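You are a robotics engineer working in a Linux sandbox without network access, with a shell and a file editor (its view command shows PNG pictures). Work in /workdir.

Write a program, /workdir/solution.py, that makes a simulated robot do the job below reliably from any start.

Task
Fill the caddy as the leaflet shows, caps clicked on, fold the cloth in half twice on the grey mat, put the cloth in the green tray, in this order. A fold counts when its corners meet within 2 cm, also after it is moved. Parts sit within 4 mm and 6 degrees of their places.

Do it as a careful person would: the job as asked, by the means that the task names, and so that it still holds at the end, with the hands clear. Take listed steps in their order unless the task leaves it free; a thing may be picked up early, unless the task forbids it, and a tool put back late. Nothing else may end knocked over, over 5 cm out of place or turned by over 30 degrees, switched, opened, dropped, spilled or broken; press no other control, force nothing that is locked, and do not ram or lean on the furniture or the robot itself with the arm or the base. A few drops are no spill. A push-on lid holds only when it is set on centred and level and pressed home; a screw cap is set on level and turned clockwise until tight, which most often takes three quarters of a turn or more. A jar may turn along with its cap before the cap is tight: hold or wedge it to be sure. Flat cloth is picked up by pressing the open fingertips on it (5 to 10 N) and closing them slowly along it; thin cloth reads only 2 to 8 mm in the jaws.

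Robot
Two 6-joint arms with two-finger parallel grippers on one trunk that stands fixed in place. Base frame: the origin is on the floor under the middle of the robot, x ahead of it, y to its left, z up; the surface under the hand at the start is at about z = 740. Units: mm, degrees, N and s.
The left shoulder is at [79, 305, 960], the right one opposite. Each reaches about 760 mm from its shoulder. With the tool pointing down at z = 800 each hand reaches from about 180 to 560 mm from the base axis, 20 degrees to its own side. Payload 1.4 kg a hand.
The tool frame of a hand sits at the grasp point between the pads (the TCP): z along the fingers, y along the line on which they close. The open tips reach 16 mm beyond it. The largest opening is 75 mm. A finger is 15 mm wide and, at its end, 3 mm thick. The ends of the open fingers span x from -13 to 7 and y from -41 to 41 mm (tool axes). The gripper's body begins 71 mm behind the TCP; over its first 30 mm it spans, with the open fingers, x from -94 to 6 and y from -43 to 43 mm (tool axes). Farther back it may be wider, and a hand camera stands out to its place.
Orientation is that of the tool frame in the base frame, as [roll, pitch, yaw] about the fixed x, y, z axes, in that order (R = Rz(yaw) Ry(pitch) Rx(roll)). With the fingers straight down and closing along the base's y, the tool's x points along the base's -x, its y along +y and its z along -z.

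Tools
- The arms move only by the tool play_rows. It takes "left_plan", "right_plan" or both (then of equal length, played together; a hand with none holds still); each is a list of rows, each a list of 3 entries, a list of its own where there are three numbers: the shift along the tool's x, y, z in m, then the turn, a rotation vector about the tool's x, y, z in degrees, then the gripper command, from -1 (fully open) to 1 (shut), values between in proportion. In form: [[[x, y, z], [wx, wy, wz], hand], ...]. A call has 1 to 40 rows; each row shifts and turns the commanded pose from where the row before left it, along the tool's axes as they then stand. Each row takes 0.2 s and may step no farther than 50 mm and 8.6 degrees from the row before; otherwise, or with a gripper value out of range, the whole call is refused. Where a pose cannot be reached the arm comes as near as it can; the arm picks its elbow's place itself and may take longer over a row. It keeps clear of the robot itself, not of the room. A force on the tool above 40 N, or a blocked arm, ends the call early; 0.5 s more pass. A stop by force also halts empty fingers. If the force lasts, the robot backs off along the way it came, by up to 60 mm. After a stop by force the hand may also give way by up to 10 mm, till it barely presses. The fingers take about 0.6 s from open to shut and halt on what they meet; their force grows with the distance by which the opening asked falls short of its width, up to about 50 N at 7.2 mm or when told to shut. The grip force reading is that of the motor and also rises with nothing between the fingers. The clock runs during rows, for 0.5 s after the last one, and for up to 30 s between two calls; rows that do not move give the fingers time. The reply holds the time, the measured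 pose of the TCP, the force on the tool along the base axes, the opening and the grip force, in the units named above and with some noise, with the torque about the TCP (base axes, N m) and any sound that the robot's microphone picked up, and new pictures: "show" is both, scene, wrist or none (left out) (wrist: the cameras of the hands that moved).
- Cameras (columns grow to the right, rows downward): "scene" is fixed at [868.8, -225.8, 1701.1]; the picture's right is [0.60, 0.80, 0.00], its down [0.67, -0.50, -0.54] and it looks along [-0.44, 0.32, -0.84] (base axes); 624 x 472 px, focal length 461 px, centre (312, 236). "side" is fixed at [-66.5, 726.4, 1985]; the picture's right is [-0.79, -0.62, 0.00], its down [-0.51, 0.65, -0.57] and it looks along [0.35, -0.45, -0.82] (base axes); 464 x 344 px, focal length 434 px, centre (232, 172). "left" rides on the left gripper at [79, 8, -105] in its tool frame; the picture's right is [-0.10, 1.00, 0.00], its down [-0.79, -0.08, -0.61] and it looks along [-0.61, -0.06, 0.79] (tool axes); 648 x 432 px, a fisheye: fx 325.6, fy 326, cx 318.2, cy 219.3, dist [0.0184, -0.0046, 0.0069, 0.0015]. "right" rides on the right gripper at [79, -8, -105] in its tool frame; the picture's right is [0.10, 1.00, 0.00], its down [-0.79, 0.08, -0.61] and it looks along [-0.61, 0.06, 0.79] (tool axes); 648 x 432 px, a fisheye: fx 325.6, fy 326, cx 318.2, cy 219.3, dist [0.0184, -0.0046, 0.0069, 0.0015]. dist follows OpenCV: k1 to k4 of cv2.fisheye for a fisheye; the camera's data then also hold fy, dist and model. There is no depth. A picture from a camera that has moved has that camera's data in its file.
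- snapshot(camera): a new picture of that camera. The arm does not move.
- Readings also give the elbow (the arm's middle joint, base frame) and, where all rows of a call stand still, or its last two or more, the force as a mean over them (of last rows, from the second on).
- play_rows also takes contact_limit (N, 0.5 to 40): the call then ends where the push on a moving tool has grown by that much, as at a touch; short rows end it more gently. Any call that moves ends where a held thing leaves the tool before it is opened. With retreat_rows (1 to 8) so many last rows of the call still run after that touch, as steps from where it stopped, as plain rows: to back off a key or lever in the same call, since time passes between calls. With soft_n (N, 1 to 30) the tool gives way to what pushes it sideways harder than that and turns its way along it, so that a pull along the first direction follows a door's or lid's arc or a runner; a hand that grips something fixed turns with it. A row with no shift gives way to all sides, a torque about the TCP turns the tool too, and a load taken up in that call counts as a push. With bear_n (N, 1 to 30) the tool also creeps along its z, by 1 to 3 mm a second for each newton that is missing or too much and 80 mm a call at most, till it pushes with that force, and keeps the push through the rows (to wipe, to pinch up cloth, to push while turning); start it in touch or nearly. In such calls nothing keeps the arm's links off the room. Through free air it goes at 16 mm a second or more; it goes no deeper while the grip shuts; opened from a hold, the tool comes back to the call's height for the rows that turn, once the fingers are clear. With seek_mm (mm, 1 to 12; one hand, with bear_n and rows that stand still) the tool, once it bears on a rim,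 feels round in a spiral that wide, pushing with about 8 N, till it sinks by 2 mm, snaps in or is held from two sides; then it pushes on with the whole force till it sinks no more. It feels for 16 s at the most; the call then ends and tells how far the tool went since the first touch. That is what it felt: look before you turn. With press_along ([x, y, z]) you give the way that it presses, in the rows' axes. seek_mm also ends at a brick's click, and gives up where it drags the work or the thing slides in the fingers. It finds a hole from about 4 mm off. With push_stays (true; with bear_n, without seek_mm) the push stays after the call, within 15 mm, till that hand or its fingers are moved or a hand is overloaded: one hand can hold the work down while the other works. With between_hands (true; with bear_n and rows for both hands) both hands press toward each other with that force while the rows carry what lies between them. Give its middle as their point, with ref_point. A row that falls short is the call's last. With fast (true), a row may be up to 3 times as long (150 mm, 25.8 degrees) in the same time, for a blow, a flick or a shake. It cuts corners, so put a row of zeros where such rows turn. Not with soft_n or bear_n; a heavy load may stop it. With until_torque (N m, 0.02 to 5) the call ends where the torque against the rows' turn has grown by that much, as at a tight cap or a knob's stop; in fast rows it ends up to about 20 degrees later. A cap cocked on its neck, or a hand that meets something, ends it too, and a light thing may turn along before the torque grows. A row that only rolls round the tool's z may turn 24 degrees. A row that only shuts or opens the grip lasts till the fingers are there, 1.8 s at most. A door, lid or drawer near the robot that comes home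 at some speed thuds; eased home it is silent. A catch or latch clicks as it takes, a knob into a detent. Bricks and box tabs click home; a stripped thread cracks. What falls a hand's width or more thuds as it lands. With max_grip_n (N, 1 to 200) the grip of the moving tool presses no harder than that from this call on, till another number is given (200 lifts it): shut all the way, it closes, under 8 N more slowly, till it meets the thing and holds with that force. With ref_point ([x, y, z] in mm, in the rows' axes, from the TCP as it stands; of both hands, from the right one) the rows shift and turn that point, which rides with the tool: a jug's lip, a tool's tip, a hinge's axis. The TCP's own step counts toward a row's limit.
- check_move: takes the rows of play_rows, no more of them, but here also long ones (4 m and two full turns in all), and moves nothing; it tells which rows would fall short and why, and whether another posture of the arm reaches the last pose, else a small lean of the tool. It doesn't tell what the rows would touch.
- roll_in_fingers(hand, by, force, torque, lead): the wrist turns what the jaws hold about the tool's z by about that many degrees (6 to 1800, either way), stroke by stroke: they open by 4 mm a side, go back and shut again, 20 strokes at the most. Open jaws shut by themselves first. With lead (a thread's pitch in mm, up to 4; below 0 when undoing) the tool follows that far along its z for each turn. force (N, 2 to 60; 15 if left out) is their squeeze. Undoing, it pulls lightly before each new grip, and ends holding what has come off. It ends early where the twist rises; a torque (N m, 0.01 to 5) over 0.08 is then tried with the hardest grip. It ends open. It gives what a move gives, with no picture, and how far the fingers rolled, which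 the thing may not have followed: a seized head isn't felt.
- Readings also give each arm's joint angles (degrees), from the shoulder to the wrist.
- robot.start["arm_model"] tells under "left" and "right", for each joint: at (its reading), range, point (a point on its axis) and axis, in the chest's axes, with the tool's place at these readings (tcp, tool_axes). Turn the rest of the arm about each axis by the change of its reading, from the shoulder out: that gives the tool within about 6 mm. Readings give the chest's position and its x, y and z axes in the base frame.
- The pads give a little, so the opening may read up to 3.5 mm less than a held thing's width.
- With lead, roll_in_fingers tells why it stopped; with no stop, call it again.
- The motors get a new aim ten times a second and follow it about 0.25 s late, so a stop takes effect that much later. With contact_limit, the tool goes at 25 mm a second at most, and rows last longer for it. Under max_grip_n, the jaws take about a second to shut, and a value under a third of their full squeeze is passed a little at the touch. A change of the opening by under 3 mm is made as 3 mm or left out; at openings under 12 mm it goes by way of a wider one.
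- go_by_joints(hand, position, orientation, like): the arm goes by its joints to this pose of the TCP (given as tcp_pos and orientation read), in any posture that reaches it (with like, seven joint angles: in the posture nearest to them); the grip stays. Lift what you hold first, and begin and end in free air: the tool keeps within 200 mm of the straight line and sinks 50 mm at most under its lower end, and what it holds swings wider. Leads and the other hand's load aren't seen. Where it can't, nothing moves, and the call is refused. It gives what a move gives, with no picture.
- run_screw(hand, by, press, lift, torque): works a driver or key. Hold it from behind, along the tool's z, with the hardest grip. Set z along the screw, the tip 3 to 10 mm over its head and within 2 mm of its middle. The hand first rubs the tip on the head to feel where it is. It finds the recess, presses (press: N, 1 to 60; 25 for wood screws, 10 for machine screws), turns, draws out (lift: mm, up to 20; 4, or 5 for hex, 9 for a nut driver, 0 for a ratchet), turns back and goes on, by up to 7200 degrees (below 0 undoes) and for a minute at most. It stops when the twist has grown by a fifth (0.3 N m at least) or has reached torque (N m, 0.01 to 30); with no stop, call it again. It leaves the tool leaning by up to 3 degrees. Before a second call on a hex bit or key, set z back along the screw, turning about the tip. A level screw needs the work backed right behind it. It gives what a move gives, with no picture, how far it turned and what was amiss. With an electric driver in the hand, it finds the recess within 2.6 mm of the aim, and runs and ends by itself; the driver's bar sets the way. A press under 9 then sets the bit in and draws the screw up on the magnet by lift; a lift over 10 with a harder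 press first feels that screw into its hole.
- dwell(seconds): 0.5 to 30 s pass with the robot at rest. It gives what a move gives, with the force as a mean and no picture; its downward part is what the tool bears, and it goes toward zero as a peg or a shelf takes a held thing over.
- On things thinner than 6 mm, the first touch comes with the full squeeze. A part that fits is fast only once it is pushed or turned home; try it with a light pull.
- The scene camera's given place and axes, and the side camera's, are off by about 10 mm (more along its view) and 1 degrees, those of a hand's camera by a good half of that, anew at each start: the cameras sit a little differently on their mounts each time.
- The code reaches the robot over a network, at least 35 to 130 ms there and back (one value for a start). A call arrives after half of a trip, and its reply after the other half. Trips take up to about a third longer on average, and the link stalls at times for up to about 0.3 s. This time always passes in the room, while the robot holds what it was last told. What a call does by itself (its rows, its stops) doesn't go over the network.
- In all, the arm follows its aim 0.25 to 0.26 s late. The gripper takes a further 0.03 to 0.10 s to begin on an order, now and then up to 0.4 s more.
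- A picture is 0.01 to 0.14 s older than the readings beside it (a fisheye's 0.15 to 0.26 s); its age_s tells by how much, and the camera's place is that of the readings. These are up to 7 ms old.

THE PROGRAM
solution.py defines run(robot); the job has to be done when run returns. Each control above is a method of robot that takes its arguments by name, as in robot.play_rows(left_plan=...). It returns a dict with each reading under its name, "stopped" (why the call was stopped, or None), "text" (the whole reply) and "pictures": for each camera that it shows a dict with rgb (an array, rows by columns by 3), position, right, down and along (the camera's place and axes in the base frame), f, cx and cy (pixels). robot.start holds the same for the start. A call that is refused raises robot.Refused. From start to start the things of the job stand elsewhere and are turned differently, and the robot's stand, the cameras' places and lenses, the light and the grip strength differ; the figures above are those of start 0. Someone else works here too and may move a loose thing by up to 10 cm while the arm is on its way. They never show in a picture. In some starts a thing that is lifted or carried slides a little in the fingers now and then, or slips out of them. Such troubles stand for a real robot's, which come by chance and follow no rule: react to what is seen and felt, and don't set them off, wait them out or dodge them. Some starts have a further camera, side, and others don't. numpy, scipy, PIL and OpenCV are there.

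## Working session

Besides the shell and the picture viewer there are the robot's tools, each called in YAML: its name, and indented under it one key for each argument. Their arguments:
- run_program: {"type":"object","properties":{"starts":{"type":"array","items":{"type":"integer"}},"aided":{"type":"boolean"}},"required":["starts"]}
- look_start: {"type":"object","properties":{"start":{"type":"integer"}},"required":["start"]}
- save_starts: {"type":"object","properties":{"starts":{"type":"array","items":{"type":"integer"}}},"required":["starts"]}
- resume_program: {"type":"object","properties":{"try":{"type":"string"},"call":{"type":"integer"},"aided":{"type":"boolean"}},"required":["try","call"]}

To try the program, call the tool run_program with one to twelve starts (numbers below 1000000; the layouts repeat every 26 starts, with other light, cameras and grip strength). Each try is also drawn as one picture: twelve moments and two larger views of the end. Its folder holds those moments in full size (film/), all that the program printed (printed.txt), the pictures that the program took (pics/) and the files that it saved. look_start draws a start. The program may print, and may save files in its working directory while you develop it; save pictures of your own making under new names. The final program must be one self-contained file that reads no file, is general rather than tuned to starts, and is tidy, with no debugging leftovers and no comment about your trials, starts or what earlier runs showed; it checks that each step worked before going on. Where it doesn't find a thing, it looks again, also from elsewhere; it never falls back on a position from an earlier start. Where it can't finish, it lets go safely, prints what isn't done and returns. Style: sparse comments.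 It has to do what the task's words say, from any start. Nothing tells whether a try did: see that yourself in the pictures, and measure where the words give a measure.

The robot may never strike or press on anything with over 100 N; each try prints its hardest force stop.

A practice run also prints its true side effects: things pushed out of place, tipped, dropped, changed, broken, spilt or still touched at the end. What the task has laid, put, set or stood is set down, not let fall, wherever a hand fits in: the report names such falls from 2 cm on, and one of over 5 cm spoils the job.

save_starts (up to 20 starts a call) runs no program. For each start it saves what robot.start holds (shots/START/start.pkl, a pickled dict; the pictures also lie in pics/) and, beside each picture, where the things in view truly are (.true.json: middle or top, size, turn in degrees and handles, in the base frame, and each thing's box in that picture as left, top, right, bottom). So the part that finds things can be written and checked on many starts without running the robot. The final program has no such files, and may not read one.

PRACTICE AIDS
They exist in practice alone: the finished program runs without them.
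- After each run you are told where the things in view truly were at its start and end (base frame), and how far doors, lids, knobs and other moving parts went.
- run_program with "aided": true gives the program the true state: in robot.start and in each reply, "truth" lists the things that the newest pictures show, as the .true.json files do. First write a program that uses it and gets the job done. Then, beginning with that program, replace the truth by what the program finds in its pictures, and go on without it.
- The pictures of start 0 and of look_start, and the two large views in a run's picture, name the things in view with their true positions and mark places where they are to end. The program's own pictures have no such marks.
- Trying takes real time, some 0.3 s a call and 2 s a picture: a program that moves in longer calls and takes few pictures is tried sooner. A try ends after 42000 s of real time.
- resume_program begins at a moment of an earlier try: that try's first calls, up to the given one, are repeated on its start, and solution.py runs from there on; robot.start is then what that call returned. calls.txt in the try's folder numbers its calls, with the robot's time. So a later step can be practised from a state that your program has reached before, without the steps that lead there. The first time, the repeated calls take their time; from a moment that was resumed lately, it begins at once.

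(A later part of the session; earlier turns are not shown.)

```bash
cd /workdir && cat src/m_cloth.py src/n_run.py; grep -n "def hand_balls" -B2 -A16 src/*.py
```

```text
SIDE = 308.
HAND = {'left': 1, 'right': -1}
PEEL = [(-215, 35, 100, 45), (-170, 65, 105, 35), (-125, 75, 95, 5), (-70, 55, 80, -35), (-40, 25, 72, -45), (-15, 10, 40, -45)]
TWO_PLIES = 1.85
WALL = Pose([-99.5, 0, 14])


class Folder(Pincher):
    """Folds the cloth and puts it into the tray."""

    def near_corners(self):
        """The left and the right corner of the edge that faces the robot."""
        views, (x, y, _) = [], self.mat.p
        for arm in self.arms * 3:
            views += self.tour(arm, self.on_mat(-80, 60 * HAND[arm.side]), 4)
            with suppress(Stuck):
                outline, cut = cloth_outline(views, Map(x - 260, x + 300, y - 320, y + 320, 2), MAT + 2)
                corners = corners_of(outline)
                left, right = map(level, np.roll(corners, -np.argmax(corners @ [-1, 1]), 0)[:2])
                if not cut.any() and abs(norm(left - right) - SIDE) < 25:
                    self.park(arm)
                    return {self.left: left, self.right: right}
        raise Stuck('the cloth was not found lying open')

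    def draw_in(self, corners):
        """Slides the cloth till its left corner lies clear of the mat's rim and within easy reach; tells whether it had to."""
        corner, left = corners[self.left], unit(corners[self.left] - corners[self.right])
        x, y, _ = (self.mat.inv() * Pose(corner)).p
        beyond = norm((corner - SHOULDER['left'])[:2]) - 505
        shift = self.on_mat(max(x, K('inx', -155)), max(y, min(y + beyond, 165))) - corner
        if norm(shift) < 20:
            return False
        spot = corner + K('iny', 130) * np.cross(left, UP) - 35 * left + THICK[1] * UP
        arm = min(self.arms, key=lambda arm: norm(spot - SHOULDER[arm.side]))
        self.pat(arm, spot, heading(0), K('inf', 3.5), shift)
        self.tell('drawn%.0f,%.0f' % tuple(shift[:2]), None, self.look(arm))  # dev
        self.park(arm)
        return True

    def holding(self, arm, spot, way, pitch=0., also=(), lean=0.):
        """The pose that brings the held cloth to a spot."""
        pose = lambda shifts: self.posture(arm, spot, way, arm.facing, range(-60, 61, 3), pitch, 10, shifts, range(-40, 41, 10), False, lean=lean)
        with suppress(Stuck):
            return pose(also)
        return pose(())

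    def pick(self, arm, corner, edges, depth, layers, facings):
        """Looks at a corner, whose edges face two ways, and scoops it up; returns its place and whether it is held."""
        def place():
            options = []
            for twist, facing in product(range(-40, 41, 8), facings):
                with suppress(Stuck):
                    way = rot(2, twist) @ -unit(sum(edges))
                    tool, width = self.astride(arm, corner, way, facing, depth, layers)
                    options.append((slant(tool) ** 2 + .7 * (layers * twist) ** 2 + 500 * (facing != facings[0]), facing, tool, way, width))
            if not options:
                raise Stuck('the cloth is out of reach')
            _, arm.facing, *stance = min(options, key=lambda option: option[0])
            return stance

        for aside in (0, 30, 0, -30, 0):
            tool, _, width = place()
            with suppress(Stuck):
                self.hover(arm, tool.shifted(abs(aside) * UP - aside * level(tool.R[:, 0], 0)), width)
            view = self.look(arm)
            seen = cloth_corner([view], corner, *edges, self.ground(corner) + 2 * layers - 1, 60)
            self.tell('end ' + arm.side, seen, view)  # dev
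            if seen is not None:
                miss = seen - corner
                corner = seen if layers == 1 else corner + miss * min(.4, 4 / max(norm(miss), 1))
                if not aside and (layers > 1 or norm(miss) < 15):
                    break
        facings = [arm.facing]
        tool, way, width = place()
        if jaw(width) != arm.grip:
            self.grip(arm, width)
        return corner, way, self.scoop(arm, tool, way, layers)

    def unroll(self, hinges, layers):
        """Sets the held pleats down, each at a spot and facing a way; the front finger lets go, and the rear one combs and presses them flat."""
        low, wide = 4 + 3 * layers, 42
        tools = {arm: self.holding(arm, spot + low * UP, way, also=[(norm(self.insets[arm]) + 6 + 4 * layers) * way], lean=K('lean', 6)) for arm, (spot, way) in hinges.items()}
        rears = {arm: TIP - [0, np.copysign(wide / 2, tools[arm].R[:, 1] @ way), 0] for arm, (_, way) in hinges.items()}

        def poses(short, *ups):
            return {arm: [(tools[arm] * Pose(TIP - rears[arm])).shifted(max(norm(self.insets[arm]) - short, 0) * way + up * UP) for up in ups]
                    for arm, (_, way) in hinges.items()}

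        persist(self.carry, {arm: [tool] for arm, tool in tools.items()}, free=False)
        for arm, tool in tools.items():
            persist(self.settle, arm, (tool * Pose(TIP)).p, TIP, 1.5, 2)
        self.tell('laid%.0f' % slant(tool)); self.rear('laid', hinges)  # dev
        comb = K('comb', 1) if layers > 1 else -2
        persist(self.play, {arm: [arm.order] for arm in hinges}, [jaw(13)])
        persist(self.carry, poses(np.inf, comb, comb), 6, wide)
        for arm, (tool,) in poses(np.inf, comb).items():
            self.settle(arm, (tool * Pose(rears[arm])).p, rears[arm], 1.5, 1)
        self.rear('open', hinges)  # dev
        for short in K('combs', (12,)) if layers > 1 else K('comb1', (19, 12)):
            self.carry(poses(short, comb, comb, 1 - low), 5, free=False)
            self.play({arm: np.linspace(arm.order, self.bearing_on(arm, -K('iron', 1.5) * UP, rears[arm]), 4)[1:] for arm in hinges})
            self.rear('iron', hinges)  # dev
            self.carry(poses(short, 3, 3), 5, free=False)
        for arm in hinges:
            self.rise(arm)
        self.rear('up', hinges, layers > 1)  # dev

    def facings(self, arm, edge):
        """The ways round in which a hand may take its corner to lay it at an edge."""
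        hand = arm.facing = HAND[arm.side]
        with suppress(Stuck):
            if slant(self.holding(arm, (edge * Pose([0, hand * SIDE / 2, 7])).p, edge.R @ heading(45 * hand))) < 25:
                return -hand, hand
        return [-hand]

    def take_corners(self, corners, edge):
        """Each hand takes a near corner and they pull the edge between them taut."""
        axes = rot(2, bearing(corners[self.left] - corners[self.right]) - 90)
        (ahead, left, _), insets = axes.T, {}
        for more in (0, 2, 4, 6, 12, 20):
            for arm in [arm for arm in self.arms if arm not in insets]:
                hand = HAND[arm.side]
                corners[arm], _, held = self.pick(arm, corners[arm], (-ahead, hand * left), K('h', 30.5) - 1.5 * hand + more, 1, self.facings(arm, edge))
                if held:
                    insets[arm] = level(arm.grasp - corners[arm], 0) @ axes
                else:
                    self.rise(arm)
            if len(insets) == 2:
                down = {arm: arm.tool() for arm in self.arms}
                with suppress(Slipped):
                    self.carry({arm: [down[arm].shifted(30 * UP + HAND[arm.side] * left * shift) for shift in (0, 12)] for arm in self.arms}, free=False)
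                log('   insets', *[v[:2].round() for v in insets.values()], 'span %.0f' % ((self.tip(self.left) - self.tip(self.right)) @ left))  # dev
                insets = {arm: inset for arm, inset in insets.items() if arm.opening > HELD + .15}
                if len(insets) == 2:
                    self.insets, self.span = insets, norm(self.tip(self.left) - self.tip(self.right))
                    return
                self.carry({arm: [down[arm].shifted((3 if arm in insets else 30) * UP)] for arm in self.arms})
        raise Stuck('a corner of the cloth could not be picked up')

    def site(self):
        """Where the cloth's far edge is to lie, and the arm that then best reaches both its ends."""
        options = []
        for arm, x, y, yaw in product(self.arms, (15, 0, -15, -30), (-8, 7, 22), (0, -10, 10)):
            edge = self.mat * flat(x, y, 0, yaw)
            left, right = edge.carry(np.array([[0, SIDE / 2, 0], [0, -SIDE / 2, 0]]))
            tilt = lambda arm, spot, yaw, facing, *leans: slant(self.posture(arm, spot, edge.R @ heading(yaw), facing, *leans, width=60, twists=(-15, 0, 15)))
            cost = (x / 6) ** 4 + .3 * (y - 7) ** 2 + 2 * yaw ** 2 + 4 * max(445 - min(left[0], right[0]), 0) ** 2 + .7 * max(right[0] - 520, 0) ** 2
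            with suppress(Stuck):
                if all(cost < option[0] for option in options):
                    tilts = np.array([tilt(self.left, left + 20 * heading(60), 45, -1), 2.5 * tilt(arm, left, -135, 1, [0]), tilt(arm, right, -45, 1)])
                    options.append((cost + tilts @ tilts, edge, arm))
        return min(options, key=lambda option: option[0], default=(0, self.mat, self.left))[1:]

    def far_corners(self, corners, radius):
        left = unit(corners[self.left] - corners[self.right])
        for arm in self.arms:
            view = self.look(arm)
            seen = cloth_corner([view], corners[arm], np.cross(left, UP), HAND[arm.side] * left, MAT + 1, radius)
            self.tell('far ' + arm.side, seen, view)  # dev
            corners[arm] = corners[arm] if seen is None else seen
        log('  at', *(self.mat.inv().carry(np.array(list(corners.values())))[:, :2].round()))  # dev
        return Pose(sum(corners.values()) / 2, rot(2, bearing(corners[self.left] - corners[self.right]) - 90))

    def stretched(self, edge, back, up, yaw):
        """Where each hand holds its corner, and the way it faces, so far back and up from where the held edge is to lie."""
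        middle = sum(self.insets.values())[1] / 2 - K('bias', 4)
        return {arm: ((edge * Pose([-back - self.insets[arm][0], middle + HAND[arm.side] * self.span / 2, up])).p,
                      edge.R @ heading(HAND[arm.side] * yaw)) for arm in self.arms}

    def spread(self, edge, *vias):
        self.carry({arm: [self.holding(arm, *self.stretched(edge, *via)[arm]) for via in vias] for arm in self.arms}, 12, free=False)

    def fold_once(self):
        """Both hands take the near corners, draw the cloth to the near part of the mat and lay them on the far ones."""
        self.fixtures[0] = box(-2000, 2000, -2000, 2000, 0, TABLE + 22)
        goal, self.peeler = self.site()
        log('   site', (self.mat.inv() * goal).p[:2], round(bearing(goal.R[:, 0])), self.peeler.side)  # dev
        corners = self.near_corners()
        self.take_corners(self.near_corners() if self.draw_in(corners) else corners, goal)
        goal = goal * flat(-5, 6, 0, 5)
        corners = {arm: (goal * Pose([20, HAND[arm.side] * SIDE / 2, 0])).p for arm in self.arms}
        self.spread(goal, (50, 235, 0))
        miss = (goal.inv() * self.far_corners(corners, 70)).p
        self.spread(goal * flat(-np.clip(miss[0], 10, 70), -np.clip(miss[1], -30, 30), 0), (50, 235, 0), (105, 165, 0))
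        self.spread(self.far_corners(corners, 70), (135, 130, 10), (65, 62, 32))
        edge = self.far_corners(corners, 40)
        self.spread(edge, (20, 22, 45))
        self.unroll(self.stretched(edge, K('short', 4), 0, 45), 1)
        self.ends = corners
        self.tell('opened')  # dev
        ahead, left, _ = edge.R.T
        self.even_up(self.right, corners[self.right], (ahead, -left), 3, 6.5, 1, np.outer(left, left))
        top, _ = self.even_up(self.peeler, corners[self.left], (ahead, left), 11, K('close1', 8), 1)
        self.excess = np.clip(top + 11, 0, 8)

    def fold_again(self):
        """One hand peels the left end over: first toward the crease, which flips the end, then out to the right corners."""
        arm, corner, target = self.peeler, self.ends[self.left], self.ends[self.right]
        across = unit(target - corner)
        ahead = np.cross(UP, across)
        self.park(self.other(arm))
        for depth in K('deep', (35.5, 38, 44, 50)):
            corner, way, held = self.pick(arm, corner, (ahead, -across), depth, 2, [1])
            down = arm.tool()
            self.tell('scooped')  # dev
            persist(self.carry, {arm: [down.shifted(22 * UP + 2 * way), self.holding(arm, level(arm.grasp + 17 * way, MAT + 62), way)]}, 12)
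            view = self.look(arm)
            self.tell('raised', None, view)  # dev
            if held and (arm.opening > TWO_PLIES or depth > 46) and not self.left_behind(view, corner + 25 * way, way):
                break
            persist(self.carry, {arm: [down.shifted(22 * UP + 9 * way), down.shifted(2 * UP + 6 * way)]}, 8, free=False)
            persist(self.carry, {arm: [down.shifted(4 * UP + way * (6 - depth / 2))]}, 5, depth)
            self.rise(arm)
            self.excess = min(self.excess + 4, 8)
        else:
            raise Stuck('the two left corners could not be picked up')
        inset = self.insets[arm] = level(arm.grasp - corner, 0)
        out = unit(ahead + across)
        hinge = target + (inset @ ahead + K('hx', -2)) * ahead - (inset @ across - K('hy', 0)) * across
        hinge -= out * (self.excess + np.interp(slant(self.holding(arm, hinge + 10 * UP, out)), [5, 15, 45], K('hu', [4, 8, 15])))
        log('   inset %.0f %.0f excess %.0f' % (inset @ ahead, inset @ across, self.excess))  # dev
        for on, back, up, yaw in K('peel', PEEL)[:-1] * K('film', 0): self.carry({arm: [self.holding(arm, hinge + on * across - back * ahead + up * UP, rot(2, -yaw) @ across)]}, 12); self.tell('via')  # dev
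        if K('film', 0): _K['peel'] = K('peel', PEEL)[-1:]  # dev
        self.carry({arm: [self.holding(arm, hinge + on * across - back * ahead + up * UP, rot(2, -yaw) @ across) for on, back, up, yaw in K('peel', PEEL)]}, K('step', 12))
        if K('film', 0): self.tell('via')  # dev
        self.unroll({arm: (hinge, out)}, 2)
        tips = self.even_up(self.right, target, (ahead, across), K('in2', -1) + self.excess / 2, K('close', 6), 3)
        self.stack = target + np.clip(np.mean(tips), -4, 1.5) * out, (ahead, across)

    def even_up(self, arm, corner, edges, inset, leeway, below, ways=np.eye(3)):
        """Slides the top layer till its tip lies so far inside the corner of the layers below.

        Returns how far beyond that corner the top layer and the outermost one then reach."""
        out, tips = unit(sum(edges)), (-inset, 0)
        self.park(self.other(arm))
        with suppress(Stuck):
            for tries_left in range(K('slides', 1) + below, -1, -1):
                view = self.watch(arm, corner - 15 * out)
                outmost, top = cloth_corner([view], corner, *edges, corner[2] + 3), top_corner(view, corner, out, 14 + 6 * below)
                self.tell('above', None, view); C = self.corners(); lo, hi = (2, 3) if norm(C[0] - C[1]) < 150 else (3, 0) if norm(C[3] - corner) < 100 else (2, 1)  # dev
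                uv = lambda p: None if p is None else (np.array([out, np.cross(UP, out)]) @ (p - C[lo])).round()  # dev
                log('    c%d%d' % (lo, hi), uv(corner), 'outmost', uv(outmost), 'top', uv(top), uv(C[hi])); top = level(C[hi], corner[2]) if K('truth', 0) else top  # dev
                outmost = corner if outmost is None else level(outmost, corner[2])
                if below == 1 and max(edges @ (outmost - corner)) > 3.5:
                    top = outmost
                if top is None:
                    break
                tips = ([top, outmost] - corner) @ out
                spare = max(tips[1] - 6, 0) * (norm(outmost - top) > 8)
                shift = ways @ (corner + np.clip(tips[0], -inset - spare, -inset) * out - top)
                if norm(shift) < leeway or not tries_left:
                    break
                self.pat(arm, top - 28 * out + 4 * UP, out, K('fs', 1.), shift * min(1, 18 / norm(shift)))
        return tips

    def left_behind(self, view, corner, inward, share=.5):
        """Tells whether a picture still shows cloth where a corner lay."""
        spots = corner + np.concatenate([depth * rot(2, np.arange(-30, 31, 10)) @ unit(inward) for depth in (12, 15, 18)])
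        log('   blue %.2f' % blueness(view, spots), view.sees(spots).sum())  # dev
        return blueness(view, spots) > share

    def tray_place(self):
        return flat(*self.tray.pose.p[:2], TABLE, (bearing(self.tray.pose.R[:, 0]) + 45) % 90 - 45)

    def tray_grip(self, place, goal):
        """The poses in which the right hand holds the tray's near wall before and after it has slid, and turned as far as may be."""
        arm, options, shift = self.right, [], goal.p - place.p
        for facing in (1, -1):
            with suppress(Stuck):
                tool = self.posture(arm, (place * WALL).p, place.R[:, 0], facing, also=[40 * UP, 1.1 * shift, shift + 40 * UP], width=26, skip=[self.tray])
                for part in (1, .5, 0):
                    end = Pose(goal.p, rot(2, part * bearing(goal.R[:, 0] @ place.R)) @ place.R) * place.inv() * tool
                    options += [(slant(tool) - 60 * part - 5 * facing, tool, end)] * bool(arm.slack(arm.joints(end)) > 2)
        if not options:
            raise Stuck('the tray is out of reach')
        return min(options, key=lambda option: option[0])[1:]

    def shift_tray(self, goal):
        arm = self.right
        for attempt in range(5):
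            self.park(self.left)
            place = self.tray_place()
            if norm(goal.p - place.p) < 22 + 2 * attempt and abs(bearing(goal.R[:, 0] @ place.R)) < 11 + 3 * attempt:
                return
            tool, end = self.tray_grip(place, goal)
            self.grip(arm, 26)
            self.travel(arm, arm.joints(tool * Pose(-35 * UP)))
            self.settle(arm, (tool * Pose(TIP - 30 * UP)).p, TIP, 2)
            with suppress(Halted):
                self.glide(arm, tool, 10)
                self.grip(arm, 0, 6, max_grip_n=12)
                self.glide(arm, end, 8, False)
            self.tray.pose = (end * tool.inv() * self.tray.pose).shifted(level(self.tip(arm) - (end * Pose(TIP)).p, 0))
            self.grip(arm, 26)
            self.glide(arm, arm.tool() * Pose(-40 * UP))
            self.find(self.tray)
            log('   tray tilt %.0f' % slant(tool), (self.tray_place().p - goal.p)[:2].round(), '%.0f -> %.0f (%.0f)' % tuple(bearing(p.R[:, 0]) for p in (place, self.tray_place(), goal)))  # dev
        raise Stuck('the tray could not be slid along')

    def dock(self, corner):
        """A place for the tray beside the mat, within reach and with its diagonal toward the pack."""
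        y = self.on_mat(0, -322)[1]
        easy, utmost = SHOULDER['right'][0] + np.sqrt(np.square([490, 512]) - (y - SHOULDER['right'][1]) ** 2)
        x = np.clip(self.tray.pose.p[0], min(corner[0] + 70, easy), np.clip(corner[0] + 70, easy, utmost))
        return flat(x, y, TABLE, np.clip(.4 * (bearing([x, y] - corner[:2]) + 45), -14, 0))

    def trailing(self, spot, way, vias):
        """Poses, so far back and up from a spot, in which the right hand holds the corners along the slope of the pack behind them."""
        return [self.holding(self.right, spot - back * way + up * UP, np.cross(UP, way), pitch=K('pitch', 27) + up * K('slope', .25)) for back, up in vias]

    def all_lifted(self, corner, edges):
        """The left camera looks under the lifted corners for one that has stayed."""
        out, stayed = unit(sum(edges)), False
        with suppress(Stuck):
            view = self.watch(self.left, corner, 130 * edges[0] - 310 * edges[1] + 250 * UP)
            self.tell('lifted', None, view)  # dev
            stayed = self.left_behind(view, corner - 3 * out, rot(2, -12) @ -out, .8)
        self.park(self.left)
        return not stayed

    def nip(self, corner, edges):
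        """The right hand takes the very tips of the corners between its fingers, which twists them but leaves no crease."""
        arm, out = self.right, unit(sum(edges))
        arm.facing = -1
        grip = lambda spot, width: self.posture(arm, spot, np.cross(UP, out), -1, [0], K('pitch', 27), width, [40 * UP], (0, -8, 8, -16, 16))
        for depth, force in zip(K('d', (6, 9, 12, 16)), K('fn', (3.5, 6, 8, 8))):
            self.hover(arm, grip(corner - depth * out, 70), 70)
            view = self.look(arm)
            outmost = cloth_corner([view], corner, *edges, MAT + 5)
            self.tell('stack', [corner] + [outmost] * (outmost is not None), view)  # dev
            outmost = corner if outmost is None else outmost
            spot = corner - depth * out
            width = np.clip(26 + 2.83 * max(edges @ (outmost - spot)), 50, 72)
            self.grip(arm, width)
            if self.straddle(arm, grip(spot, width), force) and (arm.opening > TWO_PLIES or depth > 8):
                self.tell('gripped')  # dev
                gripped, down, lift = arm.opening, arm.tool(), self.trailing(level(self.tip(arm)), out, K('lift', [(0, 20), (6, 45), (20, 70)]))
                with suppress(Slipped):
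                    self.carry({arm: lift}, 8)
                    if arm.opening > HELD and (2.55 > arm.opening > gripped - .4 or self.all_lifted(corner, edges)):
                        return
                    self.carry({arm: lift[::-1] + [down.shifted(2 * UP)]}, 8, free=False)
            self.carry({arm: [arm.tool()] * 4}, 5, 45)
            self.rise(arm)
        raise Stuck('the corners of the pack could not be picked up')

    def tow(self):
        """Draws the pack low over the rim into the tray, so that the upper layers ride along, and lets go."""
        arm, start, tray = self.right, level(self.tip(self.right), TABLE + 4), self.tray_place()
        way = tray.R @ heading(-45)
        skew = bearing(tray.p + 112 * way - start) - bearing(way)
        spot = level(tray.p + K('corner', 110) * rot(2, np.clip(skew / 4, -3, 3)) @ way, TABLE + 4)
        last, high = rot(2, -skew / 3) @ way, K('high', 75)
        first = spot - 105 * last - start
        log('   drape skew %.0f' % skew, 'tilt %.0f' % slant(self.trailing(spot, way, [(0, 7)])[0]))  # dev
        self.carry({arm: self.trailing(start, unit(first), [(-25, high), (20 - norm(first), high)])
                    + self.trailing(spot, last, [(85, high - 15), (30, 35)]) + self.trailing(spot, way, [(0, 7), (0, K('drop', -2))])}, 12, free=False)
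        self.turned = rot(2, bearing(way) + skew / 4 + 45)  # dev
        self.tell('down')  # dev
        self.grip(arm, 28)
        spot = level(self.tip(arm), TABLE + 4)
        self.carry({arm: self.trailing(spot, way, [(0, 22), (0, 57)])})
        self.tell('freed')  # dev
        return spot, way

    def tips(self, corner, edges):
        """How high the corners stand, and how far the top one lies from the outermost; from two pictures."""
        out = unit(sum(edges))
        views = [self.watch(self.right, corner, offset) for offset in (170 * (UP - out), 200 * UP)]
        aslant, above = [cloth_corner([view], corner + 20 * out, *edges, corner[2], 70) for view in views]
        self.tell('aslant', None, views[0])  # dev
        if above is None:
            raise Stuck('the corners were not seen')
        aslant, top = corner + 60 * out if aslant is None else aslant, top_corner(views[1], corner, out, 32)
        slopes = [(tip - view.pose.p) @ out / (view.pose.p - corner)[2] for tip, view in zip((aslant, above), views)]
        return (above - aslant) @ out / (slopes[1] - slopes[0]), 0 * UP if top is None else level(top - above, 0)

    def flatten(self, corner, out):
        """Smooths the corners if they stand up or have parted, and evens them up."""
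        edges = rot(2, np.array([45, -45])) @ out
        height, lag = self.tips(corner, edges)
        log('    height %.0f lag %.0f %.0f' % (height, norm(lag), lag @ out), (self.corners()[[2, 1, 0, 3], 2] - corner[2]).round())  # dev
        if height > K('stand', 18):
            self.pat(self.right, corner - K('patat', 2) * out + 3 * UP, out, K('patf', 2.5))
            self.tell('patted')  # dev
            height, lag = self.tips(corner, edges)
            log('    height %.0f lag %.0f %.0f' % (height, norm(lag), lag @ out), (self.corners()[[2, 1, 0, 3], 2] - corner[2]).round())  # dev
        if norm(lag) > 12:
            self.even_up(self.right, corner, edges, K('in3', 2), K('close3', 7), 3)

    def stow(self):
        """The right hand draws the tray within reach, tows the pack into it and slides it back."""
        corner, edges = self.stack
        self.find(self.tray)
        home = self.tray_place()
        self.shift_tray(self.dock(corner))
        self.nip(corner, edges)
        corner, out = self.tow()
        with suppress(Stuck):
            self.flatten(corner, out)
        self.shift_tray(home)
        if blueness(self.find(self.tray), self.tray.pose.carry(circle(0, 0, 8, 45))) < .8:
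            raise Stuck('the cloth does not lie in the tray')
class Job(Folder):
    def survey(self):
        self.calibrate()
        self.furnish()

    def clear_off(self):
        for arm in self.arms:
            with suppress(Stuck):
                self.park(arm)
        self.park(self.left)

    def give_up(self):
        """Sets down whatever the hands hold, and takes them away."""
        self.rescue()
        arms = [arm for arm in self.arms if not arm.held and HELD < arm.opening < 9]
        with suppress(Stuck):
            if arms:
                self.carry({arm: [arm.tool().shifted((MAT + 35 - self.tip(arm)[2]) * UP)] for arm in arms})
        for arm in arms:
            with suppress(Stuck):
                self.grip(arm, 40)
                self.rise(arm)
        with suppress(Stuck):
            self.clear_off()


def run(robot):
    job = Job(robot)
    steps = {'finding the things': job.survey, 'filling the caddy': job.fill, 'the first fold': job.fold_once,
             'the second fold': job.fold_again, 'putting the cloth into the tray': job.stow}
    for k, step in enumerate(steps.values()):
        try:
            step()
            job.clear_off()
        except Stuck as trouble:
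            job.give_up()
            print(f'Stopped, as {trouble}. Not done: ' + ', '.join(list(steps)[k:]))
            return
    print('Done')
src/b_shapes.py-98-
src/b_shapes.py-99-
src/b_shapes.py:100:def hand_balls(side, opening):
src/b_shapes.py-101-    fingers = np.concatenate([finger_points(opening, sign, 9) for sign in (-1, 1)])
src/b_shapes.py-102-    body = [[x, y, -86, 17] for x in (-80, -56, -32, -8) for y in (-30, 0, 30)]
src/b_shapes.py-103-    camera = [[*(MOUNT[side][0] - [x, 0, 0]), r] for x, r in ((0, 18), (25, 10), (45, 10), (65, 10))]
src/b_shapes.py-104-    return np.r_[np.c_[fingers, np.zeros(len(fingers))], body, camera, [[-44, 0, -125, 44]]]
src/b_shapes.py-105-
src/b_shapes.py-106-
src/b_shapes.py-107-def carry_balls(pose, balls):
src/b_shapes.py-108-    centres = pose.carry(balls[:, :3])
src/b_shapes.py-109-    return np.concatenate([centres, np.broadcast_to(balls[:, 3:], centres.shape[:-1] + (1,))], -1)
```

```bash
cd /workdir && cat > tmp/e.py <<'EOF'
from ed import *
sub('src/l_pinch.py', "THICK = {1: 1.5,", "THICK = {1: 2.3,")
sub('src/l_pinch.py', "balls = arm.balls(q[good], OPEN)", "balls = arm.balls(q[good], ANY_OPENING)")
sub('src/j_hands.py', "arm.balls(q[good], OPEN, arm.load())", "arm.balls(q[good], ANY_OPENING, arm.load())")
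sub('src/h_survey.py', "arm.balls(q[good], OPEN, arm.load())", "arm.balls(q[good], ANY_OPENING, arm.load())")
sub('src/c_arm.py', "OPEN = 75.\n", "OPEN = 75.\nANY_OPENING = (8., 42., OPEN)\n")
sub('src/b_shapes.py', """def hand_balls(side, opening):
    fingers = np.concatenate([finger_points(opening, sign, 9) for sign in (-1, 1)])""", """def hand_balls(side, openings):
    fingers = np.concatenate([finger_points(opening, sign, 9) for opening in np.atleast_1d(openings) for sign in (-1, 1)])""")
EOF
PYTHONPATH=. python3 tmp/e.py; grep -n "hand_balls\|THICK" src/*.py dev/*.py | cut -c1-170; cat var.sh; cat sm.sh; ls *.py | tr '\n' ' ' | tail -c 600; ls runs | tail -3; ls runs/179_start111
```

```text
src/b_shapes.py:100:def hand_balls(side, openings):
src/c_arm.py:100:        hand = hand_balls(self.side, opening)
src/i_plan.py:33:    body = hand_balls('left', OPEN)
src/l_pinch.py:4:THICK = {1: 2.3, 2: 2.6, 4: 3.3}
src/l_pinch.py:147:        outer, inner, width = self.ground(edge - out * way), self.ground(edge + depth * way) + THICK[layers], depth + out
src/l_pinch.py:204:        drops = [self.ground(pin) + THICK[layers] - self.ground(pin - (width - 6 * (width < widths[0])) * way) for width in widths]
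src/l_pinch.py:205:        leans = np.degrees(drops / np.maximum(widths, 16) - drops[0] / widths[0]).clip(max=90 * (layers > 1 or drops[0] > THICK[1] + 1))
src/m_cloth.py:33:        spot = corner + K('iny', 130) * np.cross(left, UP) - 35 * left + THICK[1] * UP
dev/ax.py:4:        pick_variant(); THICK.update(K('thick', {})); PRESS.update(K('press', {})); b = restore(Folder, robot); arm = b.right; corner, (ahead, across) = b.sta
dev/cgo.py:4:        pick_variant(); THICK.update(K('thick', {})); PRESS.update(K('press', {}))
dev/cm.py:35:        low = carry_balls(T[ok], hand_balls(arm.side, 40)); ok = ok[(low[..., 2] - low[..., 3]).min(-1) > min(spot[2] - 14, MAT + 12)]
dev/sl2.py:11:    drops = [self.ground(pin) + THICK[layers] - self.ground(pin - (width - 6 * (width < widths[0])) * way) for width in widths]
#!/bin/bash
# var.sh FROM 'variants' builds...
echo "$1" > tmp/from; echo "$2" > tmp/variants; rm -rf tmp/lock; mkdir tmp/lock; shift 2; python3 build.py "$@"
#!/bin/bash
# sm.sh RUN : short summary of the logs of a run
for d in runs/$1_start*; do echo "== $d"; grep -a "STUCK\|JUMP\|BRING\|^stand\|Error\|^[a-z ]* [2-9] [0-9]*$" $d/out.txt | cut -c1-${2:-110} | head -${3:-12}; echo "snap at: $(grep -a 'press.* 1$' $d/out.txt | awk '{print $2}' | tr '\n' ' ') last: $(grep -a ^checkpoint $d/out.txt | tail -1)"; done
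161.py t162.py t163.py t164.py t165.py t166.py t167.py t168.py t169.py t17.py t170.py t171.py t2.py t20.py t21.py t22.py t23.py t24.py t25.py t26.py t27.py t28.py t3.py t30.py t31.py t32.py t33.py t34.py t4.py t40.py t41.py t42.py t43.py t44.py t5.py t6.py t60.py t61.py t62.py t63.py t64.py t65.py t66.py t67.py t7.py t70.py t71.py t72.py t73.py t74.py t75.py t76.py t77.py t78.py t79.py t8.py t80.py t81.py t82.py t83.py t84.py t85.py t86.py t87.py t88.py t89.py t9.py t90.py t91.py t92.py t93.py t94.py t95.py t96.py t97.py t98.py t99.py tp.py tp2.py tp3.py tp4.py tp5.py tp6.py tr.py tt.py tz.py 187_start1072
187_start1086
187_start1098
calls.txt
film
film.png
pics
printed.txt
solution.py
```

```bash
cd /workdir && python3 build.py final && wc solution.py && python3 -c "import solution" && grep -n "K(\|# dev\|log(" solution.py | head; cp solution.py dev/final188.txt
```

```text
  2551  16979 134020 solution.py
1519:        return plain * np.clip(np.log(centre / np.sqrt(ring * side) / .53), -.7, .7) * (1 if end else -1)
1966:    shade, blue = np.log(colour.sum(-1) + .05), cv2.GaussianBlur(np.float32(tint(colour, 'cloth')), (0, 0), 1.5)
```

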